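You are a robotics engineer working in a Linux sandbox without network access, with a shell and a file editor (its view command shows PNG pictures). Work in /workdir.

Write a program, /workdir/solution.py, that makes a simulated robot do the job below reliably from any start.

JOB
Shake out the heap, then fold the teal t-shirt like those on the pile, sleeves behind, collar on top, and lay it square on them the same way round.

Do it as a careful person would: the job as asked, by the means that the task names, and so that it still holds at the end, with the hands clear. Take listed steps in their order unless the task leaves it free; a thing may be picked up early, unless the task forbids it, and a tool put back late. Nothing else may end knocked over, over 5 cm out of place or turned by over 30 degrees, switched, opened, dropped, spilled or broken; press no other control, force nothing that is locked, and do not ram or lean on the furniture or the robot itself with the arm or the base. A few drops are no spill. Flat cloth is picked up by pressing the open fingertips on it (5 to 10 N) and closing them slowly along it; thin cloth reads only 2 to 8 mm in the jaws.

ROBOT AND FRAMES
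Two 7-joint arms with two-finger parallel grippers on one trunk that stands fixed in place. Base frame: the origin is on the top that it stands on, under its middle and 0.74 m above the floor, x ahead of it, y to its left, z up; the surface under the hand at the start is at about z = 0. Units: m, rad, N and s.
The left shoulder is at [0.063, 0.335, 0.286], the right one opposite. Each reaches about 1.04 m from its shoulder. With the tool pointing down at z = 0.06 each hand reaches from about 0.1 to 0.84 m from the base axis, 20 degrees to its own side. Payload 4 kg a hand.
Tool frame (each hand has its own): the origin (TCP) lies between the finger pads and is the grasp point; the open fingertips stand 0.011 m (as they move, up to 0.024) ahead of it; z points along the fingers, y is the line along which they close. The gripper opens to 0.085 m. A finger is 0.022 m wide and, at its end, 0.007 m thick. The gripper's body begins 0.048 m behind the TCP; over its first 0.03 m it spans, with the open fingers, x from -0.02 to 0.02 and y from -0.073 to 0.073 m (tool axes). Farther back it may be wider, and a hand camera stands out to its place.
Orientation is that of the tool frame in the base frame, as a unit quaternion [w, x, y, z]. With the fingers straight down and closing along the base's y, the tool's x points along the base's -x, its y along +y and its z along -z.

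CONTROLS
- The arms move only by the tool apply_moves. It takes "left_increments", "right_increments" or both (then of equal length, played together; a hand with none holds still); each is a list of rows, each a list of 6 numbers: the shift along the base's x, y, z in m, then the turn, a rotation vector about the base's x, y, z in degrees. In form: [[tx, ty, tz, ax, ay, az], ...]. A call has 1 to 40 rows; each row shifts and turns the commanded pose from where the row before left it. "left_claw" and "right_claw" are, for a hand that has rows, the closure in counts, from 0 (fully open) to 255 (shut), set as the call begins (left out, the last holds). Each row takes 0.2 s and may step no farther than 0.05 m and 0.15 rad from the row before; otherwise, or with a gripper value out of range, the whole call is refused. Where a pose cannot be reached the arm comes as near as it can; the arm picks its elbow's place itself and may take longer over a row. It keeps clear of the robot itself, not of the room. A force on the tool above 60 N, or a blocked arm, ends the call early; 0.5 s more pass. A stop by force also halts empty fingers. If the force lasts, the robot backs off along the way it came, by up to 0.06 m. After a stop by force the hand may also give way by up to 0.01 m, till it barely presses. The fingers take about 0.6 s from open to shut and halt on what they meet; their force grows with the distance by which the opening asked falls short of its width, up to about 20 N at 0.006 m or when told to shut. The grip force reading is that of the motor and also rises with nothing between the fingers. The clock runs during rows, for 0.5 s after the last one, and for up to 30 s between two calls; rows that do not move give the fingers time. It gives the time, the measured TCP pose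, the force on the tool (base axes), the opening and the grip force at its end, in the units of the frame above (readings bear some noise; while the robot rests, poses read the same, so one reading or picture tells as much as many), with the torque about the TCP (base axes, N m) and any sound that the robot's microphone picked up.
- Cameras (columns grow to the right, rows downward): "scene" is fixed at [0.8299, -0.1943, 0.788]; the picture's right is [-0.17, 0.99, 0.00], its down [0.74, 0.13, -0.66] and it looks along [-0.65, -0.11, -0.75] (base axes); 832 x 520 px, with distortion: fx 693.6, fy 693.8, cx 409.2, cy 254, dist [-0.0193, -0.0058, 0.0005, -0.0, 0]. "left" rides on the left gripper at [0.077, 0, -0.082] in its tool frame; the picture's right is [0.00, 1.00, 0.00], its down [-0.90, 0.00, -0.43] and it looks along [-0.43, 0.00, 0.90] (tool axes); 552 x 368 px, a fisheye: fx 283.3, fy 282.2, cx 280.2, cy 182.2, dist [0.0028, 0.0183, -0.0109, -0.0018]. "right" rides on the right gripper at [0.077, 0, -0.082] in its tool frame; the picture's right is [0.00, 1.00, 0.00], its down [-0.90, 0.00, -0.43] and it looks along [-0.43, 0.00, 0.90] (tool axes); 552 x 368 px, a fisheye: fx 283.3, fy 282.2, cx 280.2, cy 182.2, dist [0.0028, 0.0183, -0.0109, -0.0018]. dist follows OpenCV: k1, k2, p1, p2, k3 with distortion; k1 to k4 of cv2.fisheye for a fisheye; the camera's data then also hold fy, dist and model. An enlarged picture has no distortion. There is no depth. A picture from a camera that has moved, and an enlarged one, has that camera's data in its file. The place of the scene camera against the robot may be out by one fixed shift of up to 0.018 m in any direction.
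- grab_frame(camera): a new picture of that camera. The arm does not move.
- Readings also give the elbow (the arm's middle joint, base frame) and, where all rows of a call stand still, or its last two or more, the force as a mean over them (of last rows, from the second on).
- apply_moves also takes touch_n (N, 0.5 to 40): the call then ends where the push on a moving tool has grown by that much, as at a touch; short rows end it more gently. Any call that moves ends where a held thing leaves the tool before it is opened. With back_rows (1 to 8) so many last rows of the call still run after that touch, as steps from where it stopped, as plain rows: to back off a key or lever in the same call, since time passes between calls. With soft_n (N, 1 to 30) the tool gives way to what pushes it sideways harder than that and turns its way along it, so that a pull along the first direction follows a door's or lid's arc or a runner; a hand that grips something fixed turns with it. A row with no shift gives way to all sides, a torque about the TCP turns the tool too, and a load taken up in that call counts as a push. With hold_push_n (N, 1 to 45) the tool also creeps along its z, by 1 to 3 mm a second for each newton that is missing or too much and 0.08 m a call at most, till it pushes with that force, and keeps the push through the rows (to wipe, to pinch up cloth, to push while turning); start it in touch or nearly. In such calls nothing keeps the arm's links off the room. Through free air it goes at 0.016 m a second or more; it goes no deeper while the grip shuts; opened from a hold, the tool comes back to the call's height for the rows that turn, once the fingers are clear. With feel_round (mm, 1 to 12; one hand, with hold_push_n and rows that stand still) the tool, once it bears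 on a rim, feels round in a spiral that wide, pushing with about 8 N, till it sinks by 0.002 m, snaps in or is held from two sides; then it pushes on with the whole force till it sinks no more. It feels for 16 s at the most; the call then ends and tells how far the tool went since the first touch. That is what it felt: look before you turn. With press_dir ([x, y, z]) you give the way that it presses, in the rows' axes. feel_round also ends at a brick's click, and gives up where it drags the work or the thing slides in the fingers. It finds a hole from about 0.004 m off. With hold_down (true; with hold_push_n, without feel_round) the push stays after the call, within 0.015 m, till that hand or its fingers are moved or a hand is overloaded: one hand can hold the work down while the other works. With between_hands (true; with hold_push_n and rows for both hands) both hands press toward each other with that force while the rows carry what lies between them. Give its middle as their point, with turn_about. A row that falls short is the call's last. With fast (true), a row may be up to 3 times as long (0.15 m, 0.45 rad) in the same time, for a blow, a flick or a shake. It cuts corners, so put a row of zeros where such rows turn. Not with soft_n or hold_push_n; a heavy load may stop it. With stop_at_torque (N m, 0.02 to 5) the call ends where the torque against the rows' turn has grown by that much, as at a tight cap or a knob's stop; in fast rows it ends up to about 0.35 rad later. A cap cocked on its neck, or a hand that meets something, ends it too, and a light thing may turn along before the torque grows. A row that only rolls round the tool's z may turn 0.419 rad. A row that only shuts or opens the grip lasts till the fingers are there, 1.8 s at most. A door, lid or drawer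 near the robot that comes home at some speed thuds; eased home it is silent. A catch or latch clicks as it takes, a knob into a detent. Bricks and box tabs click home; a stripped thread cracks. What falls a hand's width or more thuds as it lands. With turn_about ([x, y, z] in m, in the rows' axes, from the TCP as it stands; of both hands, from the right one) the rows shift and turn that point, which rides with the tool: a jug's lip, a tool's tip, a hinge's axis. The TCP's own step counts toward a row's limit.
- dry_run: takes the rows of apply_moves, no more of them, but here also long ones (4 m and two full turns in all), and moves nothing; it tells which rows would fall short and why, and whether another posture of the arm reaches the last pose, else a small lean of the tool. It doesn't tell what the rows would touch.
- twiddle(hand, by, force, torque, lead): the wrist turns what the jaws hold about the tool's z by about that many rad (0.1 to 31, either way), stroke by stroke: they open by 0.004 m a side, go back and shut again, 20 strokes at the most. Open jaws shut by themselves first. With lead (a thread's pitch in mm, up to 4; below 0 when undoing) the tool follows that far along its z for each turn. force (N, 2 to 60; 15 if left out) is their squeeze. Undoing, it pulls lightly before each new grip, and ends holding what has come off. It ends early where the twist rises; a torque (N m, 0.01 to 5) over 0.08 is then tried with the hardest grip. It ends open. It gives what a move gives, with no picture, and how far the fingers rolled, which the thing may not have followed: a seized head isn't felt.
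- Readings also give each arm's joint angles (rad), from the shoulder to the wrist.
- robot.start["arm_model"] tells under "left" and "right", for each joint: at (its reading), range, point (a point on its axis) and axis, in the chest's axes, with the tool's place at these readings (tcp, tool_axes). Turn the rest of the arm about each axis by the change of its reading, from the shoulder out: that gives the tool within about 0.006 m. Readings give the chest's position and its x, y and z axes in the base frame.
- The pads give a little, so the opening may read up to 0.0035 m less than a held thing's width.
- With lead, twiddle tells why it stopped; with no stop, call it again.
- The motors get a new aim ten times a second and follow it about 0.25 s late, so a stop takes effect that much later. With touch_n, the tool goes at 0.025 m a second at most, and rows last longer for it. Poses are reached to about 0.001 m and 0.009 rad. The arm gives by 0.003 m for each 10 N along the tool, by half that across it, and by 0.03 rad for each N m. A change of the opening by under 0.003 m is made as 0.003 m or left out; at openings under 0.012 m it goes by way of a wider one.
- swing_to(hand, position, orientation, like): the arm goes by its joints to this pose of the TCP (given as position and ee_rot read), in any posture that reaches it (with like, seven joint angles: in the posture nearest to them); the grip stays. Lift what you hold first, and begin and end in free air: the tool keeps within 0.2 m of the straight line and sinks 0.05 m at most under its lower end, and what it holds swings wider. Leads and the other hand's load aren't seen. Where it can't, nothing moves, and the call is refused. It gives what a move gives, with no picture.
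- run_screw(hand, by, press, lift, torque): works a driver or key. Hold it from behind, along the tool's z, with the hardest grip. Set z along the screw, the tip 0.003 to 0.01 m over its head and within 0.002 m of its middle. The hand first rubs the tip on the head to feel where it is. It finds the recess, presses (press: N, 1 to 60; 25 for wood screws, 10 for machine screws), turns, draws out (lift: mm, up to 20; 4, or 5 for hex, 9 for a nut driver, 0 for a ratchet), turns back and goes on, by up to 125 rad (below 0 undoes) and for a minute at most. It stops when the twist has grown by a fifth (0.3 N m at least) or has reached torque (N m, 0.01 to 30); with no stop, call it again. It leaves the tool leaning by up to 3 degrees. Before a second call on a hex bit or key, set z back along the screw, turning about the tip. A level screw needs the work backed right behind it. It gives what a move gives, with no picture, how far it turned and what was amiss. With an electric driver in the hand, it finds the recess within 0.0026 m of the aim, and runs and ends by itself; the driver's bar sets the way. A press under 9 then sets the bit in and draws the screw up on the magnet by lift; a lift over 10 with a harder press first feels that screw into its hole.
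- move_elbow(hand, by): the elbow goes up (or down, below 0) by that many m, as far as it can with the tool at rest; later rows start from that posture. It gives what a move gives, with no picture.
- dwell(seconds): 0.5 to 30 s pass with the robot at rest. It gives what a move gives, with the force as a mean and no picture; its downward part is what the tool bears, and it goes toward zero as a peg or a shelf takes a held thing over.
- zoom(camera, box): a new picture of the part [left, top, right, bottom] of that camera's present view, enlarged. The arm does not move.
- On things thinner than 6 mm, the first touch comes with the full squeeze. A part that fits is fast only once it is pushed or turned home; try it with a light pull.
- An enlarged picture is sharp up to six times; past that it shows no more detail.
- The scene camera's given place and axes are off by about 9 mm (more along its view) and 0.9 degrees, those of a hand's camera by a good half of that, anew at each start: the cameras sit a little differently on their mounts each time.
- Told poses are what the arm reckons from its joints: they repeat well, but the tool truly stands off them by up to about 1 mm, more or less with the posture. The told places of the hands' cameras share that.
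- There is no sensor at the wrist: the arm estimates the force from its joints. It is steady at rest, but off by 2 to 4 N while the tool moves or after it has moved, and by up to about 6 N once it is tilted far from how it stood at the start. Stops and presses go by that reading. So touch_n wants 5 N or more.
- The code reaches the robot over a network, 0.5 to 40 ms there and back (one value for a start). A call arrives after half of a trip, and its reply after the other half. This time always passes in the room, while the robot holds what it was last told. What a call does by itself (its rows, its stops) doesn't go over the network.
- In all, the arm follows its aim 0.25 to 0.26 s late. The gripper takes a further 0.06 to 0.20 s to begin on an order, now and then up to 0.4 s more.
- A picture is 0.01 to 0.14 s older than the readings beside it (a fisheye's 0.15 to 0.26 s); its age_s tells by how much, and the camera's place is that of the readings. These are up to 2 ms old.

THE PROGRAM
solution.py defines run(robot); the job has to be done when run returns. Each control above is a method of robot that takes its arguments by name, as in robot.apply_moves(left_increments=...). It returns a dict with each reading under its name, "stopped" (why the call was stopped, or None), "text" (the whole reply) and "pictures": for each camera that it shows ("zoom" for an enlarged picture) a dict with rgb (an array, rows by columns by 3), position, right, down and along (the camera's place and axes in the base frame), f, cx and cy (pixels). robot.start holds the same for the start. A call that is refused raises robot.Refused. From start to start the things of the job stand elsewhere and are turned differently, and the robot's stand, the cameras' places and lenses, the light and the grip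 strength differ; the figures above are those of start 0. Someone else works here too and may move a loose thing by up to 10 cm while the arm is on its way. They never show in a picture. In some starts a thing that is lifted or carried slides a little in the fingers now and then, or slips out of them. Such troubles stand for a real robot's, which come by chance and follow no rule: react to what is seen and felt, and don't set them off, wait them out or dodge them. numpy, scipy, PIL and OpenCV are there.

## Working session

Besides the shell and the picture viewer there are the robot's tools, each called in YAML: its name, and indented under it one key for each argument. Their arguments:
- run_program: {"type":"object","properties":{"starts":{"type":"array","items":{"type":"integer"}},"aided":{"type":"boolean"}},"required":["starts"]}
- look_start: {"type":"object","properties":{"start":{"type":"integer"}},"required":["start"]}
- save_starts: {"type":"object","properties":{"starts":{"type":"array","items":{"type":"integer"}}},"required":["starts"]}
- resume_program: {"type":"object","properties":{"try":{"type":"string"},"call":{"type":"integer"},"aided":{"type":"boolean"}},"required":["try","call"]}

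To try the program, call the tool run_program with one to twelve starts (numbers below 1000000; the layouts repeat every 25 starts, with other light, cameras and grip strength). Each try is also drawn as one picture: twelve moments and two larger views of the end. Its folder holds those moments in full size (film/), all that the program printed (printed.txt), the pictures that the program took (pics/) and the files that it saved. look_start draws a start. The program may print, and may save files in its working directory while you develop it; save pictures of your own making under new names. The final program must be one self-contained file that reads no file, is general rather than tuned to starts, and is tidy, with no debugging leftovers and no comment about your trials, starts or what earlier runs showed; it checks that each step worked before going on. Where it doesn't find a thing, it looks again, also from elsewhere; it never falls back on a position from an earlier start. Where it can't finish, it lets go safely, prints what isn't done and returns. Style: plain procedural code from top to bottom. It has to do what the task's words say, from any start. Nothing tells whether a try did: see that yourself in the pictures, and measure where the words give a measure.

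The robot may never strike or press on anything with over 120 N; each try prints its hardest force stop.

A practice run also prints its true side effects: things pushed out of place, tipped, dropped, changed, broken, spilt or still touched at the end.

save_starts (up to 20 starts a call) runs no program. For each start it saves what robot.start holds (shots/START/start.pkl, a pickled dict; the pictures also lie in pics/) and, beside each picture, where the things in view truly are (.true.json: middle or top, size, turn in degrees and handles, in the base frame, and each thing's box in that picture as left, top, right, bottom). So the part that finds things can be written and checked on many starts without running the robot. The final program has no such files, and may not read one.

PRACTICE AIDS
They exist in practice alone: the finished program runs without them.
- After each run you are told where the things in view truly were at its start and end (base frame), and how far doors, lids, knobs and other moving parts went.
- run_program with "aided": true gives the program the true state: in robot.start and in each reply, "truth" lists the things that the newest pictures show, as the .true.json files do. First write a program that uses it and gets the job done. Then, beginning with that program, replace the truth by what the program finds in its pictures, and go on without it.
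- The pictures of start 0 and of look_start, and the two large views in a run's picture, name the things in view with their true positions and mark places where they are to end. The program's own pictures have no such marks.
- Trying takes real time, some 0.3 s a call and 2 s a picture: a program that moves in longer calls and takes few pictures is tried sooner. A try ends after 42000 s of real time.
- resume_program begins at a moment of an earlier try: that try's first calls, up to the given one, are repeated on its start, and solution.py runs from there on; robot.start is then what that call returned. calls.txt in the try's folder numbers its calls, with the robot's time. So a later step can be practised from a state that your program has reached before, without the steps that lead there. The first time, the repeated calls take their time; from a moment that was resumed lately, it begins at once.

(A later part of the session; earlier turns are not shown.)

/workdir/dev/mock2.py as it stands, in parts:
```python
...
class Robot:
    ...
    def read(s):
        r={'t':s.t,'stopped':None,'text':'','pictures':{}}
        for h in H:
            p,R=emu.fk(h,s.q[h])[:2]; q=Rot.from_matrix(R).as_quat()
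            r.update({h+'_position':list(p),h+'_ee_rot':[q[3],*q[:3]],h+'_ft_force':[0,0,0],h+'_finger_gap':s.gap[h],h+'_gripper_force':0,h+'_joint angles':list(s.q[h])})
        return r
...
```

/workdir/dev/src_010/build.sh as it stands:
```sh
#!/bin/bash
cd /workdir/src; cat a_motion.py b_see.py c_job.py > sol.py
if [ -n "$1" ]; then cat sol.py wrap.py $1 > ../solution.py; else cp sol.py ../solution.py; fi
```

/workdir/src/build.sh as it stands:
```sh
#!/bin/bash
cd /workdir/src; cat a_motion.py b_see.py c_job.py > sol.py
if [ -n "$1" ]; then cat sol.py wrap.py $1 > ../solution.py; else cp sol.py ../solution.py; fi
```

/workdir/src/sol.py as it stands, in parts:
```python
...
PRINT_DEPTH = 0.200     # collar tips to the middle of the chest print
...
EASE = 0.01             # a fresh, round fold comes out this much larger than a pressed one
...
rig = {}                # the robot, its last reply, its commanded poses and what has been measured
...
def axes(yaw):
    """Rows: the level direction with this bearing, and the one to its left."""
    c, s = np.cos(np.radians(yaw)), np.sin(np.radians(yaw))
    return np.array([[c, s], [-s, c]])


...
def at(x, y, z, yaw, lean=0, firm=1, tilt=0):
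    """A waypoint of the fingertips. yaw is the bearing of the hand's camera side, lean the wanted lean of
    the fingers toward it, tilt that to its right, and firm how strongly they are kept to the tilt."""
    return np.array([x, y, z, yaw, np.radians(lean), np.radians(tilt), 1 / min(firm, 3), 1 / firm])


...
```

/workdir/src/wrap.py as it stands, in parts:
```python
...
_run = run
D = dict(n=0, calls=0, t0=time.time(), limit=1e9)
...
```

```bash
cd /workdir; cat src/b_see.py
```

```text
# ---------------------------------------------------------------- seeing

def pixels(picture, points, mount=np.zeros(6)):
    """Where points show in a hand's fisheye picture; mount is the camera's shift and turn on its mount."""
    frame = np.array([picture["right"], picture["down"], picture["along"]])
    local = ((points - np.array(picture["position"])) @ frame.T - mount[:3]) @ turn(mount[3:])
    radius = np.hypot(local[..., 0], local[..., 1]) + 1e-12
    angle = np.arctan2(radius, local[..., 2])
    bent = angle * np.polyval(np.r_[picture["dist"][::-1], 1], np.minimum(angle, 1.2) ** 2)
    return local[..., :2] * (bent / radius)[..., None] * [picture["f"], picture["fy"]] + [picture["cx"], picture["cy"]]


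def take_picture(hand):
    """A picture from a hand's camera, once the arm has come to rest."""
    wait(0.5)
    picture = rig["robot"].grab_frame(camera=hand)["pictures"][hand]
    turned = {name: np.array(picture[name]) @ rig["work"] for name in ("right", "down", "along")}
    return dict(picture, **turned, position=to_work(picture["position"]), hand=hand)


def balanced(rgb):
    """The colours of a picture, scaled so that the bright table top is a neutral grey."""
    light = rgb.sum(-1)
    return (rgb * (200 / np.median(rgb[light >= np.percentile(light, 85)], axis=0))).astype(np.float32)


def plan_view(picture, height):
    """The picture redrawn as seen from straight above, true for things at this height."""
    points = np.dstack([PLAN, np.full(PLAN.shape[:2], height)])
    uv = pixels(picture, points, rig["mount"][picture["hand"]]).astype(np.float32)
    return cv2.remap(balanced(picture["rgb"]), uv[..., 0], uv[..., 1], cv2.INTER_LINEAR)


def disc(radius):
    return cv2.getStructuringElement(cv2.MORPH_ELLIPSE, (2 * round(radius / CELL) + 1,) * 2)


def teal_tint(rgb):
    colour = cv2.GaussianBlur(rgb, (0, 0), 0.7)
    return (colour[..., 1:].min(-1) - colour[..., 0]) / (colour.sum(-1) + 30)


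def work_is_behind(picture):
    """Whether the teal things in a picture of the scene lie behind the trunk."""
    teal = (teal_tint(balanced(picture["rgb"])) > 0.06).astype(np.uint8)
    rows, columns = np.nonzero(cv2.morphologyEx(teal, cv2.MORPH_OPEN, np.ones((7, 7))))
    rays = (np.c_[columns - picture["cx"], rows - picture["cy"], 0 * rows + picture["f"]]
            @ [picture["right"], picture["down"], picture["along"]])
    return len(rays) > 0 and np.median(picture["position"][0] - picture["position"][2] * rays[:, 0] / rays[:, 2]) < 0


def teal_patches(view, region=True):
    """Filled masks of the teal things in a plan view, largest first."""
    tint = teal_tint(view)
    teal = tint > 0.45 * np.median(np.r_[tint[tint > 0.07], 0.1])
    teal = cv2.morphologyEx((teal & region).astype(np.uint8), cv2.MORPH_OPEN, disc(CELL))
    rims = sorted(cv2.findContours(teal, cv2.RETR_EXTERNAL, cv2.CHAIN_APPROX_NONE)[0], key=cv2.contourArea)[::-1]
    return [cv2.drawContours(np.zeros_like(teal), [rim], 0, 1, -1) for rim in rims
            if cv2.contourArea(rim) * CELL ** 2 > 0.002]


def outline(patch):
    """The rim of a patch, anticlockwise, with one point a cell."""
    rim = max(cv2.findContours(patch, cv2.RETR_EXTERNAL, cv2.CHAIN_APPROX_NONE)[0], key=len)[:, 0]
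    rim = gaussian_filter1d(PLAN[rim[:, 1], rim[:, 0]], 1.2, axis=0, mode="wrap")
    if cv2.contourArea(rim.astype(np.float32), True) < 0:
        rim = rim[::-1]
    run_of = np.r_[0, np.cumsum(np.linalg.norm(np.diff(rim, axis=0), axis=1))]
    return np.stack([np.interp(np.arange(0, run_of[-1], CELL), run_of, column) for column in rim.T], 1)


def find_print(view, patch):
    """The white chest print on a patch as two points on its long axis, right one first, or None."""
    inside = cv2.erode(patch, disc(0.012)) > 0
    if not inside.any():
        return None
    red = view[..., 0]
    cloth, brightest = np.median(red[inside]), np.percentile(red[inside], 99.7)
    if brightest < 1.45 * cloth:
        return None
    white = np.clip((red - cloth) / (brightest - cloth) - 0.3, 0, 0.5) * inside
    count, labels = cv2.connectedComponents(cv2.dilate((white > 0.1).astype(np.uint8), disc(0.012)))
    for label in sorted(range(1, count), key=lambda k: -white[labels == k].sum())[:3]:
        points, weights = PLAN[labels == label], white[labels == label]
        middle = np.average(points, axis=0, weights=weights)
        spread, directions = np.linalg.eigh(np.cov(points.T, aweights=weights, bias=True))
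        if 0.006 ** 2 < spread[0] < 0.024 ** 2 and 0.028 ** 2 < spread[1] < 0.055 ** 2:
            arm = directions[:, 1] * np.sqrt(spread[1]) * (1 if directions[1, 1] > 0 else -1)
            return np.array([middle - arm, middle + arm])
    return None


def find_pile(picture, height):
    """The teal oblong with a print on it: its middle, yaw (from collar to fold), length, width and print."""
    view = plan_view(picture, height)
    for patch in teal_patches(view):
        rim, mark = outline(patch), find_print(view, patch)
        _, sides, angle = cv2.minAreaRect(rim.astype(np.float32))
        if mark is None or patch.sum() * CELL ** 2 < 0.8 * np.prod(sides) or not 0.2 < min(sides) <= max(sides) < 0.45:
            continue
        yaw = near_angle(angle, bearing(mark[1] - mark[0]) - 90, 90)
        along, across = axes(yaw) @ (rim - mark.mean(0)).T
        left, right = (np.median(across[(abs(along) < 0.12) & (across * side > 0)]) for side in (1, -1))
        collar, fold = along.min(), np.median(along[(abs(across) < 0.1) & (along > 0)])
        middle = mark.mean(0) + np.array([collar + fold, left + right]) / 2 @ axes(yaw)
        return {"middle": middle, "yaw": yaw, "length": fold - collar, "width": left - right, "top": height,
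                "print": mark, "slant": bearing(mark[1] - mark[0]) - yaw, "near": rim[:, 1].min()}
    return None


def true_up_camera(pictures, height):
    """Fit the right camera's seat to views of the pile's print from all round; gives the pile's height."""
    seen = []
    for picture in pictures:
        view = plan_view(picture, height)
        for patch in teal_patches(view):
            mark = find_print(view, patch)
            if mark is not None and np.linalg.norm(mark - rig["pile"]["print"], axis=1).max() < 0.05:
                seen.append((picture, pixels(picture, np.c_[mark, [height] * 2])))
    if len(seen) < 4:
        return None

    def misfit(x):
        mark = np.c_[x[6:10].reshape(2, 2), [x[10]] * 2]
        off = np.array([pixels(picture, mark, x[:6]) - uv for picture, uv in seen])
        return np.r_[off.mean(1).ravel() / 0.4, (off[:, 1] - off[:, 0]).ravel() / 1.5, x[:3] / 0.004, x[3:6] / 0.008]

    fit = least_squares(misfit, np.r_[np.zeros(6), rig["pile"]["print"].ravel(), height], x_scale=0.01)
    if np.abs(fit.fun).max() > 5:
        return None
    rig["mount"]["right"] = fit.x[:6]
    return fit.x[10]


def find_table_edge(picture):
    """x of the table's far edge: where its bright top ends, beside the pile."""
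    x, y = PLAN[:, 0, 0], PLAN[0, :, 1]
    red = plan_view(picture, 0)[:, (y < rig["pile"]["near"] - 0.03) & (y > -0.65), 0]
    light = np.percentile(red, 60, axis=1)
    in_view = np.roll(red.min(1) > 0, -5) & (x > rig["pile"]["middle"][0] + 0.05)
    return x[np.argmin(gaussian_filter1d(light, 1.5, order=1) * in_view)]


def beside_pile():
    """Mask of the part of the plan view in which the shirt is worked on."""
    behind = PLAN[..., 0] < rig["pile"]["middle"][0] - rig["pile"]["length"] / 2 - 0.04
    return (PLAN[..., 1] > -0.85) & ((PLAN[..., 1] < rig["pile"]["near"] - 0.015) | behind)


def grip_on_tip(patch, tip, depth=0.042):
    """(x, y, yaw) for pinching a tip of cloth: a little inside it, closing where the cloth is narrowest."""
    cloth = PLAN[patch > 0]
    spot = cloth[np.linalg.norm(cloth - tip, axis=1) < depth].mean(0)
    near = cloth[np.linalg.norm(cloth - spot, axis=1) < 0.06] - spot
    yaw = min(range(0, 180, 10), key=lambda a: np.exp(-(near @ axes(a)[0] / 0.02) ** 2).sum())
    return spot[0], spot[1], yaw


def find_tip(patch, toward):
    """The point of a patch that stands out farthest, the more so toward a side, among those that can be pinched."""
    free = (PLAN[..., 0] < rig["edge"] - 0.015) & (PLAN[..., 1] < rig["pile"]["near"] - 0.04) & (PLAN[..., 1] > -0.73)
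    for foot, room in [(rig["origin"], 0.15), (to_work([-0.11, 0, 0]), 0.09)] + [(p, 0.17) for p in rig["shoulder"].values()]:
        free &= np.linalg.norm(PLAN - foot[:2], axis=-1) > room
    score = np.linalg.norm(PLAN - PLAN[patch > 0].mean(0) + toward, axis=-1) * patch * free
    return PLAN.reshape(-1, 2)[score.argmax()] if score.any() else None


def find_yoke(rim, reach=5):
    """Indices of the two collar tips on an outline that shows the neck and both shoulders, or None.
    reach is how many points of HALF_YOKE beyond the neck have to match on each side."""
    count = len(rim)
    before, after = unit(rim - np.roll(rim, 7, 0)), unit(np.roll(rim, -7, 0) - rim)
    bend = np.arctan2(before[:, 0] * after[:, 1] - before[:, 1] * after[:, 0], (before * after).sum(1))
    tips = np.flatnonzero((bend > 0.5) & (bend >= np.max([np.roll(bend, k) for k in range(-6, 7)], axis=0)))
    half = HALF_YOKE[:reach + 1]
    shape = np.vstack([half[::-1] * [-1, 1], [[0, 0.019]], half]) @ [1, 1j]
    steps = np.round(np.array([0, 0.03, 0.07, 0.11, SHOULDER])[:reach] / CELL).astype(int)
    best, least = None, 0.0026 * reach
    for a in tips:
        for b in a + (tips - a) % count:
            if not 0.13 < (b - a) * CELL < 0.21:
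                continue
            points = rim[np.r_[a - steps[::-1], a + (b - a) * np.arange(1, 4) // 4, b + steps] % count] @ [1, 1j]
            points, model = points - points.mean(), shape - shape.mean()
            points = points * np.exp(-1j * np.angle(points @ model.conj()))
            dip = (points[reach + 1] - (points[reach - 1] + points[reach + 3]) / 2).imag
            misfit = np.sqrt(np.mean(np.abs(points - model) ** 2))
            if dip > 0.008 and misfit < least:
                best, least = (a, b), misfit
    return best


def find_shoulders(view, patch):
    """Each hand's (x, y, yaw) for pinching a shoulder so that the shirt will hang facing along x, or None."""
    rim = outline(patch)
    yoke = find_yoke(rim)
    if yoke is None:
        return None
    spots = []
    for i in (yoke[0] - round(SHOULDER / CELL), yoke[1] + round(SHOULDER / CELL)):
        yaw = bearing(rim[(i + 12) % len(rim)] - rim[(i - 12) % len(rim)])
        spots.append(np.r_[rim[i % len(rim)] + 0.01 * axes(yaw)[1], yaw])
    collar = rim[np.array(yoke) % len(rim)]
    chest = collar.mean(0) + 0.17 * axes(bearing(collar[1] - collar[0]))[1]
    red = view[(np.linalg.norm(PLAN - chest, axis=-1) < 0.07) & (cv2.erode(patch, disc(0.012)) > 0), 0]
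    front_up = (red > 1.6 * np.median(view[patch > 0, 0])).sum() > 60
    lead, other = rig["lead"], OTHER[rig["lead"]]
    spots = dict(zip((lead, other) if front_up else (other, lead), spots))
    line = (spots[other] - spots[lead])[:2]
    crossed = unit(line) @ unit(rig["shoulder"][other] - rig["shoulder"][lead])[:2] < 0.6
    if crossed or max(spots[lead][0], spots[other][0]) > rig["edge"] - 0.02:
        return None
    return {hand: (x, y, near_angle(yaw, bearing(line), 180)) for hand, (x, y, yaw) in spots.items()}


def find_half_fold(view, patch):
    """A shirt lying front up with its lower half under it: middle of the fold, yaw toward it and length."""
    mark = find_print(view, patch)
    if mark is None:
        return None
    rim, chest = outline(patch), mark.mean(0)
    yaw = bearing(mark[1] - mark[0]) - rig["pile"]["slant"]
    along, across = axes(yaw) @ (rim - chest).T
    on_fold = (along > 0) & (abs(across) < 0.15)
    slope, depth = np.polyfit(across[on_fold], along[on_fold], 1)
    bow = np.abs(along[on_fold] - depth - slope * across[on_fold]).max()
    if abs(yaw) > 20 or bow > 0.015 or min(across.max(), -across.min()) < 0.19:
        return None
    yaw -= np.degrees(np.arctan(slope)) / 2
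    collar = np.array([-PRINT_DEPTH, 0])
    yoke = find_yoke(rim, 2)
    if yoke is not None:
        seen = axes(yaw) @ (rim[np.array(yoke) % len(rim)].mean(0) - chest)
        collar = seen if np.linalg.norm(seen - collar) < 0.025 else collar
    return {"fold": chest + np.array([depth, collar[1] / 2]) @ axes(yaw), "yaw": yaw, "length": depth - collar[0],
            "skew": slope}


def find_overhang(picture):
    """The same for a half-folded shirt lying across the pile, from its print and the side that is on the table."""
    pile = rig["pile"]
    view = plan_view(picture, pile["top"])
    whole, beside = teal_patches(view), teal_patches(plan_view(picture, 0.004), PLAN[..., 1] < pile["near"] - 0.03)
    mark = find_print(view, whole[0]) if whole and beside else None
    if mark is None:
        return None
    yaw = bearing(mark[1] - mark[0]) - pile["slant"]
    along, across = axes(yaw) @ (outline(beside[0]) - mark.mean(0)).T
    on_fold, on_side = along > along.max() - 0.02, (abs(along - along.max() + 0.06) < 0.03) & (across < -0.17)
    if abs(yaw) > 20 or not on_side.any():
        return None
    depth, middle = np.median(along[on_fold]), np.median(across[on_side]) + SHIRT_WIDTH / 2
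    return {"fold": mark.mean(0) + np.array([depth, middle]) @ axes(yaw), "yaw": yaw, "length": depth + PRINT_DEPTH,
            "skew": 0}
```

```bash
cd /workdir; cat src/c_job.py
```

```text
# ---------------------------------------------------------------- looking about

def look_down(y, height=0.46, x=0.355):
    """A picture from the right hand, high over the table, with the left arm out of the way."""
    move({"left": [parked("left") if y > -0.25 else at(0.38, 0.1, 0.3, -45)],
          "right": [at(x, y, height, 0, lean=130 * abs(0.45 - x), firm=3)]}, 0.5, dict.fromkeys(HANDS, OPEN))
    return take_picture("right")


def look_beside(x, y):
    """The same from over a place beside the pile, or from as near to it as the hand can get."""
    x, y = np.clip((x, y), *rig["over"])
    return look_down(y, x=x)


def measure_pile(height, x=0.355):
    """Measure the pile from straight above, looking along the table until it shows."""
    last = [rig["pile"]["middle"][1]] if "pile" in rig else []
    for y in last + rig["scan"]:
        pile = find_pile(look_down(y, 0.42, x), height)
        if pile and abs(pile["middle"][1] - y) > 0.05:
            pile = find_pile(look_down(min(pile["middle"][1], max(rig["scan"])), 0.42, x), height) or pile
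        if pile:
            rig["pile"] = pile
            return
    raise RuntimeError("no pile of folded shirts is in sight")


def face_the_work():
    """Bring both arms to the side of the trunk where the work lies, and set the work frame."""
    if not rig["behind"]:
        swing_to_point("left", parked("left"))
        swing_to_point("right", at(0.4, -0.2, 0.4, 0))
        return
    set_work_frame(180)
    for hand in HANDS[::-1]:
        now = np.array(rig["reply"][hand + "_joint angles"])
        for joints in OVER_THE_TOP[np.abs(OVER_THE_TOP - now)[:, :4].sum(1).argmin():]:
            swing_to_joints(hand, np.r_[joints[:6], joints[6] * np.sign(now[6])])
    measure_pile(0.04, 0.48)
    pile = rig["pile"]
    set_work_frame(180 + pile["yaw"], TRUNK_PLACE)
    pile["middle"] = axes(pile["yaw"]) @ pile["middle"] + TRUNK_PLACE


def survey():
    """Find the pile and its height, true up the right camera, and find the table's edge."""
    face_the_work()
    for _ in range(3):
        measure_pile(0.04)
        pictures = [take_picture("right")]
        for yaw, lean, back, z in ((-30, 0, -0.03, 0.16), (60, 45, 0.16, 0.2), (150, 15, 0.0, 0.38)):
            move({"right": [at(*(rig["pile"]["print"].mean(0) - back * axes(yaw)[0]), z, yaw, lean, 3)]})
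            pictures.append(take_picture("right"))
        pictures.append(look_beside(0.355, -0.32))
        height = true_up_camera(pictures, 0.04)
        pile = height and find_pile(pictures[0], height)
        if pile:
            rig["pile"] = pile
            rig["edge"] = find_table_edge(pictures[-1])
            return
    raise RuntimeError("the views of the pile don't agree")


def see_shirt(picture):
    """Plan view and patch of the shirt beside the pile; the patch is None where there is none."""
    pile = find_pile(picture, rig["pile"]["top"])
    if pile and pile["width"] < rig["pile"]["width"] + 0.05:
        shift = (pile["print"] - rig["pile"]["print"]).mean(0)
        if 0.015 < np.linalg.norm(shift) < 0.15:
            rig["pile"].update(middle=rig["pile"]["middle"] + shift, near=rig["pile"]["near"] + shift[1],
                               print=pile["print"])
    view = plan_view(picture, 0.004)
    patches = teal_patches(view, beside_pile())
    return view, patches[0] if patches else None


def look_at_heap():
    """A picture from right over the heap, where its height doesn't shift its outline."""
    picture = look_beside(0.355, -0.32)
    patch = see_shirt(picture)[1]
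    if patch is not None:
        over = np.clip(0.85 * PLAN[patch > 0].mean(0) + 0.15 * where("right")[:2], *rig["over"])
        if np.linalg.norm(over - where("right")[:2]) > 0.043:
            return look_beside(*over)
    return picture


# ---------------------------------------------------------------- shaking out

def pick_up(x, y, yaw, height=0.0):
    """Take the shirt with the lead hand, or with the other where that doesn't reach."""
    beyond = y < -0.27 if rig["behind"] else y < -0.36
    hand = OTHER[rig["lead"]] if beyond else rig["lead"]
    yaw = near_angle(yaw, outward(hand, (x, y)), 180)
    from_mast = np.subtract((x, y), to_work([-0.1, 0, 0])[:2])
    if np.linalg.norm(from_mast) < 0.17:
        yaw = bearing(from_mast)
    move({hand: [at(x, y, 0.25, yaw)], OTHER[hand]: [parked(OTHER[hand])]}, 0.5)
    pinch({hand: (x, y, yaw)}, 0.075, height + 0.002)


def lay_down(hand):
    """Lay the shirt that a hand holds along the table with the held end last; gives where that lies."""
    start, end = ((0.5, -0.28), (0.44, -0.1)) if rig["behind"] else ((0.45, -0.6), (0.4, -0.17))
    if hand == rig["lead"]:
        start = rig["shake"]
    x, y, z, yaw = where(hand)[:4]
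    move({hand: [at(x, y, max(z, 0.3), yaw), at(*start, 0.8, outward(hand, start), 50),
                 at(*start, 0.4, outward(hand, start)), at(*end, 0.02, outward(hand, end))],
          OTHER[hand]: [parked(OTHER[hand])]}, 0.3)
    let_go([hand])
    return end


def shake():
    """Lift the shirt clear of the table with the lead hand, and shake it till it hangs out."""
    hand, top = rig["lead"], rig["shake"]
    x, y, z, yaw = where(hand)[:4]
    halfway = max((x + top[0]) / 2, top[0] - 0.1), max((y + top[1]) / 2, top[1] - 0.03)
    move({hand: [at(x, max(y, halfway[1] - 0.05), max(z, 0.2), yaw), at(*halfway, max(z, 0.55), outward(hand, halfway)),
                 at(*top, 0.88, outward(hand, top), 70)], OTHER[hand]: [parked(OTHER[hand])]}, 0.35)
    jerk = np.array([0, 0, 0.1, 0, 0, 0])
    play({hand: [-jerk, 0 * jerk, jerk, 0 * jerk] * 3}, fast=True)


def take_lowest_corner():
    """Trail the hanging shirt on the table and pinch its end with the other hand; gives the free span."""
    hand, other, landing = rig["lead"], OTHER[rig["lead"]], np.array(rig["landing"])
    near = rig["pile"]["near"]
    hold, lean = ((0.29, near - 0.08), 10) if rig["behind"] else ((0.38, min(near - 0.03, -0.06)), 40)
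    way = unit(landing - hold)
    watching = at(0.62, -0.3, 0.28, -30, lean=-20) if rig["behind"] else at(0.38, hold[1] - 0.47, 0.28, -90, lean=-20)
    move({hand: [at(*landing, 0.8, outward(hand, landing), 75)]}, 0.3)
    untwist([hand], 0.5)
    lowered = landing if rig["behind"] else (landing + hold) / 2
    for z in (0.6, 0.45, 0.3):
        yaw = outward(hand, hold)
        move({hand: [at(*lowered, z + 0.02, yaw, 40), at(*hold, z, yaw, lean)],
              other: [parked(other), watching]}, 0.24, {other: OPEN})
        patches = teal_patches(plan_view(take_picture(other), 0.008), beside_pile())
        if not patches:
            continue
        rim = outline(patches[0])
        tip = rim[np.argmax(rim @ way)]
        trail = (tip - hold) @ way
        if trail > 0.11:
            x, y, yaw = grip_on_tip(patches[0], tip)
            yaw = bearing(way) + np.clip(near_angle(yaw - bearing(way), 0, 180), 0 if rig["behind"] else -40, 40)
            pinch({other: (x, y, yaw)}, 0.065, 0.001)
            return min(z + trail - 0.08, 0.72)
    raise RuntimeError("no end of the shirt trails on the table")


def spread_ahead(span):
    """Ways that lower the stretched shirt beyond the table's edge and draw it in flat."""
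    edge = rig["edge"]
    left = min(rig["pile"]["near"] - 0.04, -0.1, span / 2 - 0.42)
    right = max(left - span, -0.82)
    path = [(edge - 0.07, 0.55), (edge + 0.11, 0.5), (edge + 0.11, 0.23), (edge - 0.07, 0.08)]
    ways = {}
    for hand, y, end in (("left", left, (0.14, left)), ("right", right, (0.05 + max(right + 0.72, 0), max(right, -0.735)))):
        now = where(hand)
        first = at(0.43, (now[1] + y) / 2, max(now[2], 0.3), -80)
        ways[hand] = [first] + [at(x, y, z, -85) for x, z in path] + [at(end[0] + 0.03, y, 0.06, -85), at(*end, 0.02, -85)]
    return ways


def spread_behind(span):
    """Ways that lay the shoulders of the stretched shirt down from above, between the mast and the pile,
    and lead its hem round the foot of the left arm."""
    y = rig["pile"]["near"] - 0.085
    right = [(0.42, 0.6), (0.49, 0.56), (0.52, 0.52), (0.44, 0.41), (0.31, 0.24), (0.17, 0.12)] + [(0.04, 0.02)] * 2
    left = [at(*((x, y) + span * axes(-71)[0]), z, -10) for x, z in right[1:4]]
    round_foot = [(42, 0.47, 10), (88, 0.44, 30), (118, 0.33, 45), (140, 0.08, 50)]
    left += [at(*(rig["shoulder"]["left"][:2] + 0.2 * axes(angle)[0]), z, yaw) for angle, z, yaw in round_foot]
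    return {"right": [at(x, y, z, 100 - 100 * z, 30 * x) for x, z in right], "left": [at(0.58, -0.3, 0.3, -10)] + left}


def shake_out():
    """Shake the shirt that the lead hand holds, and spread it on the table by two opposite corners."""
    shake()
    span = take_lowest_corner()
    ways = spread_behind(span) if rig["behind"] else spread_ahead(span)
    move({hand: way[:3] for hand, way in ways.items()}, 0.3)
    move({hand: way[3:] for hand, way in ways.items()}, 0.245)
    let_go(HANDS, 0.05)


# ---------------------------------------------------------------- folding

def fold_in_half(shoulders, length):
    """Hang the shirt by its shoulders, lay its lower half down going out and the rest on it coming back.
    Where the table has no room for it, it is laid partly across the pile."""
    pile, behind = rig["pile"], rig["behind"]
    span = np.clip(np.linalg.norm(np.subtract(shoulders["left"], shoulders["right"])[:2]), 0.38, 0.42)
    side = {hand: SIDE[hand] * SIDE[rig["lead"]] for hand in HANDS}
    if behind:
        middle, fold, aside = pile["near"] + 0.06, pile["middle"][0] + pile["length"] / 2, 0
        floor, flip = {"left": 0, "right": pile["top"]}, {"left": -1, "right": 1}
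        hem = {"left": (0.028, 0.03), "right": (0.02, pile["top"])}
    else:
        middle, fold, aside = np.clip(pile["near"] - 0.33, -0.47, -0.39), rig["edge"] - 0.028, 0.013
        floor, flip, hem = dict.fromkeys(HANDS, 0), dict.fromkeys(HANDS, 1), dict.fromkeys(HANDS, (0.016, 0))
    upper, lower = length - 0.052, SHIRT_LENGTH - length
    y = {hand: middle + side[hand] * span / 2 for hand in HANDS}

    def hanging(hand, x, off, z):
        tilt = np.interp(x, (0.2, 0.57), (55, -15)) if behind and hand == "left" else -25
        return at(x, y[hand] + off, z, -90 * flip[hand], flip[hand] * side[hand] * SLOPE, 3, tilt * flip[hand])

    def over_hem(hand, *path):
        return [hanging(hand, x + hem[hand][0], off, z + hem[hand][1]) for x, off, z in path]

    def lying(*path):
        return {hand: [at(fold - upper + x, y[hand], floor[hand] + z, -90 * flip[hand] - side[hand] * (SLOPE + 20),
                          firm=3, tilt=-22 * (flip[hand] > 0)) for x, z in path] for hand in HANDS}

    spots = {hand: (*spot[:2], spot[2] + 90 - 90 * flip[hand]) for hand, spot in shoulders.items()}
    pinch(spots, 0.031)
    raised = (0.42, -0.06, 0.64) if behind else (0.3, aside, 0.6)
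    move({hand: [at(x, y0 + 0.08 * behind, 0.2, yaw)] + over_hem(hand, raised, (fold - lower - 0.04, aside, 0.63))
          for hand, (x, y0, yaw) in spots.items()}, 0.3)
    wait(1.5)
    move({hand: over_hem(hand, (fold - lower + 0.12, 0.7 * aside, 0.53))
          + [hanging(hand, fold + 0.03, 0, floor[hand] + upper + 0.03)] for hand in HANDS}, 0.2)
    move(lying((0.06, 0.06), (-0.006, 0.012)), 0.2)
    set_jaws(dict.fromkeys(HANDS, 0.035))
    move(lying((-0.015, 0.018), (-0.041, 0.02)), 0.08)
    let_go(HANDS, 0.035)


def fold_onto_pile(half):
    """Lift the shirt along the side fold that is next to the left arm, so that this side hangs behind it, and
    lay it on the pile: the other sleeve and side first, then the front over them."""
    pile, sign = rig["pile"], SIDE[rig["lead"]]
    side = (pile["width"] + EASE) / 2
    ridge = SIDE_GAP / 2
    front = 2 * side - ridge
    hem = SHIRT_LENGTH - half["length"] - 0.2 * sign * half["skew"]
    from_fold = {"left": -0.025, "right": 0.012 - min(hem, half["length"] - 0.04)}
    spots = {hand: (*(half["fold"] + np.array([from_fold[hand], sign * side]) @ axes(half["yaw"])), half["yaw"])
             for hand in HANDS}
    pinch(spots, SIDE_GAP, 0.002)
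    fold = (pile["length"] + half["length"]) / 4
    twist = {"left": 0, "right": 10 * sign}     # keeps the overhanging collar from curling back

    def both(*path):
        return {hand: [at(*(pile["middle"] + np.array([fold + from_fold[hand], sign * across]) @ axes(pile["yaw"])),
                          pile["top"] + z, pile["yaw"] + twist[hand] * (z > 0.1), firm=firm)
                       for across, z, firm in path] for hand in HANDS}

    ways = both((0.185 - side, front + 0.23, 1))
    move({hand: [at(x, y - sign * 0.05, 0.2, yaw + twist[hand]), at(x, y, 0.52, yaw + twist[hand])] + ways[hand]
          for hand, (x, y, yaw) in spots.items()}, 0.24)
    wait(1.5)
    move(both((0.08 - side, front + 0.12, 1), (-0.052 - side, front + 0.046, 1)), 0.18)
    move(both((-0.042 - side, front + 0.02, 1), (side - ridge - 0.052, 0.06, 3), (side - ridge + 0.003, 0.014, 30)), 0.18)
    set_jaws(dict.fromkeys(HANDS, 0.03))
    move(both((side + 0.01, 0.03, 3)), 0.1)
    let_go(HANDS, 0.03)


def lies_square():
    """Whether the pile, with the shirt on it, has kept its outline and shows the print in its place."""
    pile = rig["pile"]
    now = find_pile(look_down(pile["middle"][1], 0.42), pile["top"] + 0.01)
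    if now is None:
        return False
    shift = np.abs(axes(pile["yaw"]) @ (now["middle"] - pile["middle"]))
    overhang = shift + np.array([now["length"] - pile["length"], now["width"] - pile["width"]]) / 2
    return overhang.max() < 0.02 and np.abs(now["print"] - pile["print"]).max() < 0.025


def take_off_pile(tries):
    """Pinch the shirt where it lies on the pile, at another place each time."""
    pile = rig["pile"]
    place = np.array([(-0.145, 0.08), (0, 0), (0.09, 0.07), (0, -0.08)][tries % 4])
    pick_up(*(pile["middle"] + place @ axes(pile["yaw"])), pile["yaw"], pile["top"])


# ---------------------------------------------------------------- the job

def next_step(job):
    """See how things stand and do the step that follows from it; gives True when the job is done."""
    lead, other = rig["lead"], OTHER[rig["lead"]]
    if holds(lead):
        if holds(other):
            let_go([other])
        job["state"] = "heap"
        shake_out()
        job["state"] = "spread"
        return False
    if holds(other):
        job["state"] = "heap"
        pick_up(*lay_down(other), -90)
        return False

    picture = look_at_heap() if job["state"] == "heap" else look_beside(0.43, -0.39)
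    view, patch = see_shirt(picture)
    if patch is None:
        job["searches"] += 1
        take_off_pile(job["searches"] - 1)
        return False

    length = rig["pile"]["length"] + EASE
    if job["state"] == "halved" and job["failures"] < 2:
        half = find_overhang(picture) if rig["behind"] else find_half_fold(view, patch)
        if half and abs(half["length"] - length) < 0.02 and abs(half["skew"]) < 0.1:
            if not rig["behind"]:
                measure_pile(rig["pile"]["top"])
            fold_onto_pile(half)
            job["state"] = "heap"
            return lies_square()
    if job["state"] == "spread" and job["failures"] < 2:
        shoulders = find_shoulders(view, patch)
        if shoulders:
            fold_in_half(shoulders, length)
            job["state"] = "halved"
            return False

    # The tip that hung lowest in a spread shirt is a corner, and sooner or later the sleeve that brings it back up.
    face = -1 if find_print(view, patch) is None else 1
    toward = {"heap": (-0.03, 0.015), "spread": (0.5, 0), "halved": (0, 0.3 * face)}[job["state"]]
    tip = find_tip(patch, toward)
    if tip is None:
        raise RuntimeError("no part of the shirt lies within reach")
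    pick_up(*grip_on_tip(patch, tip, 0.042 + 0.03 * job["failures"]))
    return False


def stand_clear():
    """Put down on the table whatever is still held, and take both hands up and away."""
    troubles = RuntimeError, rig["robot"].Refused
    for hand in HANDS:
        with suppress(*troubles):
            if holds(hand):
                let_go([OTHER[hand]])
                lay_down(hand)
    with suppress(*troubles):
        let_go(HANDS, OPEN)
    with suppress(*troubles):
        move({hand: [parked(hand)] for hand in HANDS})


def run(robot):
    arm = robot.start["arm_model"]["left"]
    chain = np.vstack([np.array(arm["point"])[1::2], arm["tcp"]])
    behind = work_is_behind(robot.start["pictures"]["scene"])
    rig.clear()
    rig.update(BEHIND if behind else AHEAD, behind=behind, robot=robot, reply=robot.start, aim={}, shoulder={},
               mount=dict.fromkeys(HANDS, np.zeros(6)), links=np.linalg.norm(np.diff(chain, axis=0), axis=1))
    set_work_frame(0)
    job = {"state": "heap", "searches": 0, "failures": 0, "knocks": 0}
    done = False
    for _ in range(STEPS):
        try:
            if "edge" not in rig:
                survey()
            done, job["failures"] = next_step(job), 0
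        except (RuntimeError, robot.Refused) as trouble:
            print("A step failed:", trouble)
            job["failures"] += 1
            job["knocks"] += "force" in str(trouble)
        if done or job["failures"] > 5 or job["knocks"] > ("edge" in rig):
            break
    if "edge" in rig:
        stand_clear()
    print("The shirt lies folded on the pile." if done else "Not done: the shirt does not lie neatly folded on the pile.")
```

```bash
cd /workdir; cat dev/sq.py; cat src/x6.py; cat dev/both.py; cat dev/names.py; ls runs | tail -30
```

```text
import sys,glob,pickle,re,numpy as np
from mock import load
m=load('/workdir/src/sol.py'); np.set_printoptions(precision=0,suppress=True)
for d in sorted(sum([glob.glob('/workdir/runs/'+a+'*') for a in sys.argv[1:]],[])):
    f=sorted(glob.glob(d+'/p*lies_square.pkl'))
    if not f: continue
    p,T=pickle.load(open(f[-1],'rb')); m.rig.update(p['rig']); pile=m.rig['pile']; now=m.find_pile(p,pile['top']+0.015)
    if not now: print(d[-12:],None); continue
    A=m.axes(pile['yaw']); sh=A@(now['middle']-pile['middle']); ds=np.array([now['length']-pile['length'],now['width']-pile['width']])/2
    print(d[-12:],'BT'[int(not m.rig['behind'])],'collar/right',1000*(ds-sh),'fold/left',1000*(ds+sh),'print',1000*A@(now['print']-pile['print']).mean(0),'turn %.1f'%(now['slant']+now['yaw']-pile['slant']-pile['yaw']))
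def experiment(robot):
    global fold_onto_pile, find_shoulders, find_half_fold, lies_square, follow, move
    D["limit"] = 270
    starts = [825, 826, 829, 830, 832, 833, 834, 835, 836, 837, 838, 839]
    n = starts.index(D["start"]) if D["start"] in starts else 0
    _sh, _hf, _sq, _follow, _move = find_shoulders, find_half_fold, lies_square, follow, move
    P.update([{}, {"inset": (0.01, 0.005)}, {"inset": (0.007, 0.007)}, {"inset": (0.01, 0.01), "gap": 0.03}][n % 4])
    P.update([{"more": 0.008}, {"tilt": -25}, {"yaw": 35}][n % 3])
    P.update(grip=[0, 0.02][n // 6]); log("P", P)
    seen = {}
    def count(name):
        seen[name] = seen.get(name, 0) + 1
        return seen[name]
    def follow(*a):
        _follow(*a)
        who = [x.function for x in inspect.stack(0)[1:3]]
        if who == ["pinch", "fold_in_half"]: snap("pinch%d" % count("pinch"), "left", "right")
    def move(*a, **k):
        _move(*a, **k)
        if inspect.stack(0)[1].function == "fold_in_half" and count("half") in (1, 3): snap("half%d" % seen["half"], "scene")
    def fold_onto_pile(half):
        pile, sign = rig["pile"], SIDE[rig["lead"]]
        side = (pile["width"] + EASE) / 2; ridge = SIDE_GAP / 2; front = 2 * side - ridge
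        hem = SHIRT_LENGTH - half["length"]
        from_fold = {"left": -0.025, "right": 0.022 - P["grip"] - min(hem, half["length"] - 0.035)}
        spots = {hand: (*(half["fold"] + np.array([from_fold[hand], sign * side]) @ axes(half["yaw"])), half["yaw"]) for hand in HANDS}
        pinch(spots, SIDE_GAP, 0.002)
        fold = (pile["length"] + half["length"]) / 4 - EASE / 2
        def both(*path):
            return {hand: [at(*(pile["middle"] + np.array([fold + from_fold[hand], sign * across]) @ axes(pile["yaw"])), pile["top"] + z, pile["yaw"] + twist[hand] * (z > 0.1), firm=firm) for across, z, firm in path] for hand in HANDS}
        for c in range(3):
            tw = [0, 20, 45][(c + n // 2) % 3]; twist = {"left": 0, "right": tw * sign}
            ways = both((0.185 - side, front + 0.23, 1))
            if c == 0: move({hand: [at(x, y - sign * 0.05, 0.2, yaw + twist[hand]), at(x, y, 0.52, yaw + twist[hand])] + ways[hand] for hand, (x, y, yaw) in spots.items()}, 0.24)
            else: move(both((0, 0.2, 1), (0.185 - side, front + 0.23, 1)), 0.24)
            wait(1.0); snap(f"c{c}t{tw:02d}a", "scene")
            move(both((0.08 - side, front + 0.12, 1), (-0.052 - side, front + 0.046, 1)), 0.18); snap(f"c{c}t{tw:02d}b", "scene", "right")
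            move(both((-0.042 - side, front + 0.02, 1), (side - ridge - 0.052, 0.06, 3), (side - ridge + 0.003, 0.014, 30)), 0.18); snap(f"c{c}t{tw:02d}c", "scene", "right")
        set_jaws(dict.fromkeys(HANDS, 0.03))
        move(both((side + 0.01, 0.03, 3)), 0.1)
        let_go(HANDS, 0.03)
    def find_shoulders(*a):
        r = _sh(*a)
        if r is None: raise Stop()
        return r
    def find_half_fold(*a):
        r = _hf(*a)
        if not r: raise Stop()
        P["slack"] = 0.06
        return dict(r, skew=0)
    def lies_square(): _sq(); return True
    _run(robot)
import sys,glob,shutil; sys.path.insert(0,'/workdir/dev')
from top import *
ims=[]
for d in sorted(sum([glob.glob('/workdir/runs/'+a+'*') for a in sys.argv[1:]],[])):
    f=sorted(glob.glob(d+'/p*lies_square.pkl')); h=sorted(glob.glob(d+'/p*next_step.pkl'))
    if not f: continue
    p,T=pickle.load(open(f[-1],'rb')); g=p.get('rig') or dict(behind=False,pile=dict(middle=[0.365,0.11])); y=g['pile']['middle'][1]; x=g['pile']['middle'][0]
    box=(x-0.24,x+0.22,y-0.44,y+0.26) if g['behind'] else (0.12,0.58,-0.76,-0.06)
    ims.append(np.hstack([top(h[-1],box,0.03 if g['behind'] else 0.004,0.0018),top(f[-1],(x-0.24,x+0.22,y-0.2,y+0.2),0.055,0.0018)]))
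sheet(ims,3)
import sys, dis, builtins, importlib.util, types, ast
p=sys.argv[1] if len(sys.argv)>1 else '/workdir/solution.py'
sp=importlib.util.spec_from_file_location('s',p); m=importlib.util.module_from_spec(sp); sp.loader.exec_module(m)
used=set()
def walk(c):
    for i in dis.get_instructions(c):
        if i.opname in('LOAD_GLOBAL','LOAD_NAME'):
            used.add(i.argval)
            if not hasattr(m,i.argval) and not hasattr(builtins,i.argval): print('UNDEFINED',i.argval,'in',c.co_name)
    for k in c.co_consts:
        if isinstance(k,types.CodeType): walk(k)
src=open(p).read(); walk(compile(src,p,'exec'))
print('unused:',[n for n in vars(m) if n not in used and not n.startswith('__') and n!='run'])
import inspect
for n in ast.walk(ast.parse(src)):
    if isinstance(n,ast.Call) and isinstance(n.func,ast.Name) and isinstance(getattr(m,n.func.id,None),types.FunctionType) and not any(isinstance(a,ast.Starred) for a in n.args) and all(k.arg for k in n.keywords):
        try: inspect.signature(getattr(m,n.func.id)).bind(*n.args,**{k.arg:0 for k in n.keywords})
        except TypeError as e: print('BAD CALL',n.func.id,n.lineno,e)
025_start764
025_start768
025_start777
025_start778
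025_start781
025_start793
026_start800
026_start801
026_start804
026_start805
026_start807
026_start808
026_start809
026_start810
026_start811
026_start812
026_start813
026_start814
027_start825
027_start826
027_start829
027_start830
027_start832
027_start833
027_start834
027_start835
027_start836
027_start837
027_start838
027_start839
```

```bash
cd /workdir; python3 dev/sq.py 027 2>&1 | tail -14;  python3 dev/sq.py 025 2>&1 | tail -14; python3 dev/edges.py 027 2>&1 | tail -14; cat dev/edges.py
```

```text
027_start825 T collar/right [18. 10.] fold/left [3. 0.] print [-14.  -4.] turn -1.3
027_start826 T collar/right [17. 15.] fold/left [-4.  2.] print [-9. -6.] turn 1.5
027_start829 T collar/right [14.  7.] fold/left [-3.  4.] print [-8. -4.] turn 1.0
027_start830 T collar/right [10.  7.] fold/left [-2.  1.] print [ 0. -7.] turn 0.8
027_start832 T collar/right [13.  7.] fold/left [1. 3.] print [-15.   4.] turn 2.5
027_start833 T collar/right [15. 14.] fold/left [-3.  5.] print [ -0. -10.] turn -1.6
027_start834 T collar/right [18. 11.] fold/left [-4.  1.] print [-15.  -1.] turn -2.1
027_start835 T collar/right [11.  8.] fold/left [-5.  2.] print [ -3. -10.] turn -1.0
027_start836 T collar/right [14. 12.] fold/left [-4.  0.] print [-9. -1.] turn -2.9
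027_start837 T collar/right [12.  6.] fold/left [3. 5.] print [-10.   3.] turn 1.0
027_start838 T collar/right [11.  3.] fold/left [-1. -1.] print [-3. -3.] turn 1.7
027_start839 T collar/right [8. 2.] fold/left [-4.  3.] print [-1. -4.] turn 0.9
025_start751 T collar/right [ 9. 12.] fold/left [-4.  0.] print [-1. -9.] turn -0.8
025_start752 B collar/right [11.  1.] fold/left [-3. 17.] print [4. 1.] turn 2.9
025_start753 B collar/right [14. -4.] fold/left [-4. 21.] print [-6.  2.] turn 3.1
025_start754 T collar/right [11.  9.] fold/left [-4.  1.] print [-9. -5.] turn -1.6
025_start756 B collar/right [10.  8.] fold/left [ 7. 18.] print [-0.  9.] turn 0.7
025_start759 T collar/right [11.  9.] fold/left [-4.  2.] print [ 0. -8.] turn -2.0
025_start768 B collar/right [11.  3.] fold/left [-2. 10.] print [ 1. -3.] turn -0.3
025_start777 B collar/right [ 8. -4.] fold/left [ 1. 19.] print [-3. 12.] turn -1.1
025_start781 B collar/right [19.  4.] fold/left [ 8. 21.] print [-16.  -4.] turn -0.8
025_start793 B collar/right [-2.  4.] fold/left [-1. 13.] print [14. -4.] turn -1.4
027_start825 collar -25 fold -10 right   0 left -16 yaw -1.3 top 0.082 neck [-178.    5.] half 359 -0.001 ['True']
027_start826 collar -19 fold -18 right  -3 left -10 yaw -0.1 top 0.076 neck [-184.   -6.] half 355 -0.002 ['False']
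027_start829 collar -26 fold -18 right -10 left  -8 yaw -0.6 top 0.078 neck [-180.   -8.] half 355 0.037 ['True']
027_start830 collar -29 fold -12 right  -5 left -12 yaw -0.4 top 0.073 neck [-177.   -7.] half 343 0.049 ['True']
027_start832 collar -30 fold  -5 right  -7 left -16 yaw -0.1 top 0.079 neck [-165.   -8.] half 367 0.064 ['True']
027_start833 collar -24 fold -21 right  -2 left  -8 yaw -1.2 top 0.074 neck [-184.    3.] half 341 0.022 ['True']
027_start834 collar -23 fold -24 right  -5 left -10 yaw -2.1 top 0.076 neck [-183.    0.] half 366 0.057 ['True']
027_start835 collar -28 fold -19 right  -3 left -12 yaw -0.7 top 0.074 neck [-175.  -11.] half 345 0.055 ['True']
027_start836 collar -23 fold -20 right   0 left -15 yaw -2.3 top 0.077 neck [-178.    5.] half 356 -0.012 ['True']
027_start837 collar -25 fold -12 right  -1 left -22 yaw  0.4 top 0.072 neck [-178.  -16.] half 363 0.073 ['True']
027_start838 collar -31 fold -15 right -13 left  -8 yaw  0.8 top 0.077 neck [-175.   -7.] half 351 0.067 ['True']
027_start839 collar -35 fold -17 right -12 left  -8 yaw -2.1 top 0.086 neck [-174.    1.] half 344 0.062 ['True']
[-27. -16.  -6. -13.] [4. 5. 5. 4.] [0.286, 0.372, 0.02] {'name': 'teal t-shirt', 'centre': [0.38, 0.128, 0.051], 'top_z': 0.086, 'lies_open': 0.28, 'neck': [0.196, 0.12, 0.041]}
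"""true outline of the final against the pile's top shirt: mm by which each edge stands out (+) or falls short (-)"""
import sys,glob,pickle,re,numpy as np
from l1 import RZ
rows=[]
for d in sorted(sum([glob.glob('/workdir/runs/'+a+'*') for a in sys.argv[1:]],[])):
    f=sorted(glob.glob(d+'/p*lies_square.pkl'))
    if not f: continue
    p,T=pickle.load(open(f[-1],'rb')); s=[t for t in T if 'neck' in t][0]
    for g in sorted(glob.glob(d+'/p*.pkl'))[::-1]:
        if any('folded' in t['name'] and t['centre'][2]>0.02 for t in T): break
        T=pickle.load(open(g,'rb'))[1]
    P=max([t for t in T if 'size' in t and 'folded' in t['name']],key=lambda t:t['centre'][2])
    R=RZ(P['yaw']-90)[:2,:2]; loc=lambda q:(np.array(q)[...,:2]-P['centre'][:2])@R
    c=loc(s['corners']); L,W=max(P['size'][:2])/2,min(P['size'][:2])/2
    e=[-c[c[:,0]<0,0].mean()-L,c[c[:,0]>0,0].mean()-L,-c[c[:,1]<0,1].mean()-W,c[c[:,1]>0,1].mean()-W]
    a=c[c[:,0]>0].mean(0)-c[c[:,0]<0].mean(0); log=open(d+'/log.txt').read(); m=eval(re.findall(r'-> find_(?:half_fold|overhang) (\{.*)',log)[-1])
    rows.append(e); print(d[-12:],'collar %3d fold %3d right %3d left %3d'%tuple(1000*np.array(e)),'yaw %4.1f top %.3f neck'%(np.degrees(np.arctan2(a[1],a[0])),s['top_z']),np.round(1000*loc(s['neck'])),'half %d %.3f'%(1000*m['length'],m['skew']),re.findall(r'-> lies_square (.*)',log))
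print(np.round(1000*np.mean(rows,0)),np.round(1000*np.std(rows,0)),P['size'],{k:v for k,v in s.items() if k not in('corners','own_corners')})
```

```bash
cd /workdir/src; python3 - <<'E'
s=open('c_job.py').read()
s=s.replace("""    twist = {"left": 0, "right": 10 * sign}     # keeps the overhanging collar from curling back
""","""    twist = {"left": 0, "right": 10 * sign}     # holds the overhanging collar out while it hangs
    middle = pile["middle"] + sign * (0.006 if rig["behind"] else 0.003) * axes(pile["yaw"])[1]
""")
s=s.replace("""at(*(pile["middle"] + np.array([fold + from_fold[hand], sign * across]) @ axes(pile["yaw"])),""","""at(*(middle + np.array([fold + from_fold[hand], sign * across]) @ axes(pile["yaw"])),""")
s=s.replace("""pile["top"] + 0.01)
    if now is None""","""pile["top"] + 0.015)
    if now is None""")
s=s.replace("return overhang.max() < 0.02 and","return overhang.max() < 0.026 and")
open('c_job.py','w').write(s)
s=open('b_see.py').read()
s=s.replace(""""length": depth + PRINT_DEPTH,
            "skew": 0}""",""""skew": 0,
            "length": depth + PRINT_DEPTH + EASE / 2}""")
open('b_see.py','w').write(s)
E
grep -h "find_overhang" /workdir/runs/025*/log.txt; grep -n "EASE / 2" b_see.py
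cat > x7.py <<'E'
def experiment(robot):
    D["limit"] = 330
    _run(robot)
E
./build.sh x7.py; cd ..; python3 dev/names.py; cd dev; timeout 250 python3 mock2.py 0 0.1 2 q | tail -5; timeout 250 python3 mock2.py 2 0.155 0 q | tail -5
```

```text
  -> find_overhang {'fold': [0.5112, 0.0923], 'yaw': 0.6653, 'length': 0.3338, 'skew': 0}
  -> find_overhang {'fold': [0.5292, 0.1092], 'yaw': -0.3058, 'length': 0.3482, 'skew': 0}
  -> find_overhang {'fold': [0.4998, 0.0863], 'yaw': 3.8405, 'length': 0.3495, 'skew': 0}
  -> find_overhang {'fold': [0.5417, 0.0846], 'yaw': 2.5445, 'length': 0.3448, 'skew': 0}
  -> find_overhang {'fold': [0.5053, 0.0711], 'yaw': -0.1589, 'length': 0.3426, 'skew': 0}
  -> find_overhang {'fold': [0.5223, 0.0778], 'yaw': 1.7988, 'length': 0.3714, 'skew': 0}
  -> find_overhang {'fold': [0.5275, 0.081], 'yaw': 2.7124, 'length': 0.3283, 'skew': 0}
255:            "length": depth + PRINT_DEPTH + EASE / 2}
unused: ['snap']Traceback (most recent call last):
  File "/workdir/dev/mock2.py", line 79, in <module>
    m.fold_onto_pile(dict(fold=np.array([0.52,0.06 if r.turned else -0.4]),yaw=0,length=.357)); m.lies_square(); m.stand_clear()
    ~~~~~~~~~~~~~~~~^^^^^^^^^^^^^^^^^^^^^^^^^^^^^^^^^^^^^^^^^^^^^^^^^^^^^^^^^^^^^^^^^^^^^^^^^^
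  File "/workdir/src/sol.py", line 882, in fold_onto_pile
    hem = SHIRT_LENGTH - half["length"] - 0.2 * sign * half["skew"]
                                                       ~~~~^^^^^^^^
KeyError: 'skew'
Traceback (most recent call last):
  File "/workdir/dev/mock2.py", line 79, in <module>
    m.fold_onto_pile(dict(fold=np.array([0.52,0.06 if r.turned else -0.4]),yaw=0,length=.357)); m.lies_square(); m.stand_clear()
    ~~~~~~~~~~~~~~~~^^^^^^^^^^^^^^^^^^^^^^^^^^^^^^^^^^^^^^^^^^^^^^^^^^^^^^^^^^^^^^^^^^^^^^^^^^
  File "/workdir/src/sol.py", line 882, in fold_onto_pile
    hem = SHIRT_LENGTH - half["length"] - 0.2 * sign * half["skew"]
                                                       ~~~~^^^^^^^^
KeyError: 'skew'
```

```bash
cd /workdir/dev; sed -i 's/length=.357))/length=.357,skew=0))/' mock2.py; timeout 250 python3 mock2.py 0 0.1 2 q | tail -3; timeout 250 python3 mock2.py 2 0.155 0 q | tail -3
```

```text
0 0.1 2.0 t 123

2 0.155 0.0 t 154
 44 t= 93.4 shake_out    r17 gap 0.17 wall 0.12 lamp 0.27 mast 0.119 0.044 lim j3 -0.33 j6 0.08 [0.74 -0.73 0.54] 11 [0.7 -0. -3.4 1.1 0.1 1.9 0.1] [0.51 -0.07 0.54] 26 [-0.5 -0.6 -2.2 0.5 -0.9 1.8 0.8] <<<<
 45 t= 98.1 shake_out    r21 gap 0.34 wall 0.12 lamp 0.46 mast 0.053 0.064 lim j3 -0.32 j4 0.08 [0.23 -0.55 0.1 ] 8 [0.4 0.8 -1.5 2.4 0.9 0.9 0.5] [0.04 -0.06 0.04] 13 [0.5 -0.6 -2.5 2.4 -0.6 0.6 1.7] <<<<
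```

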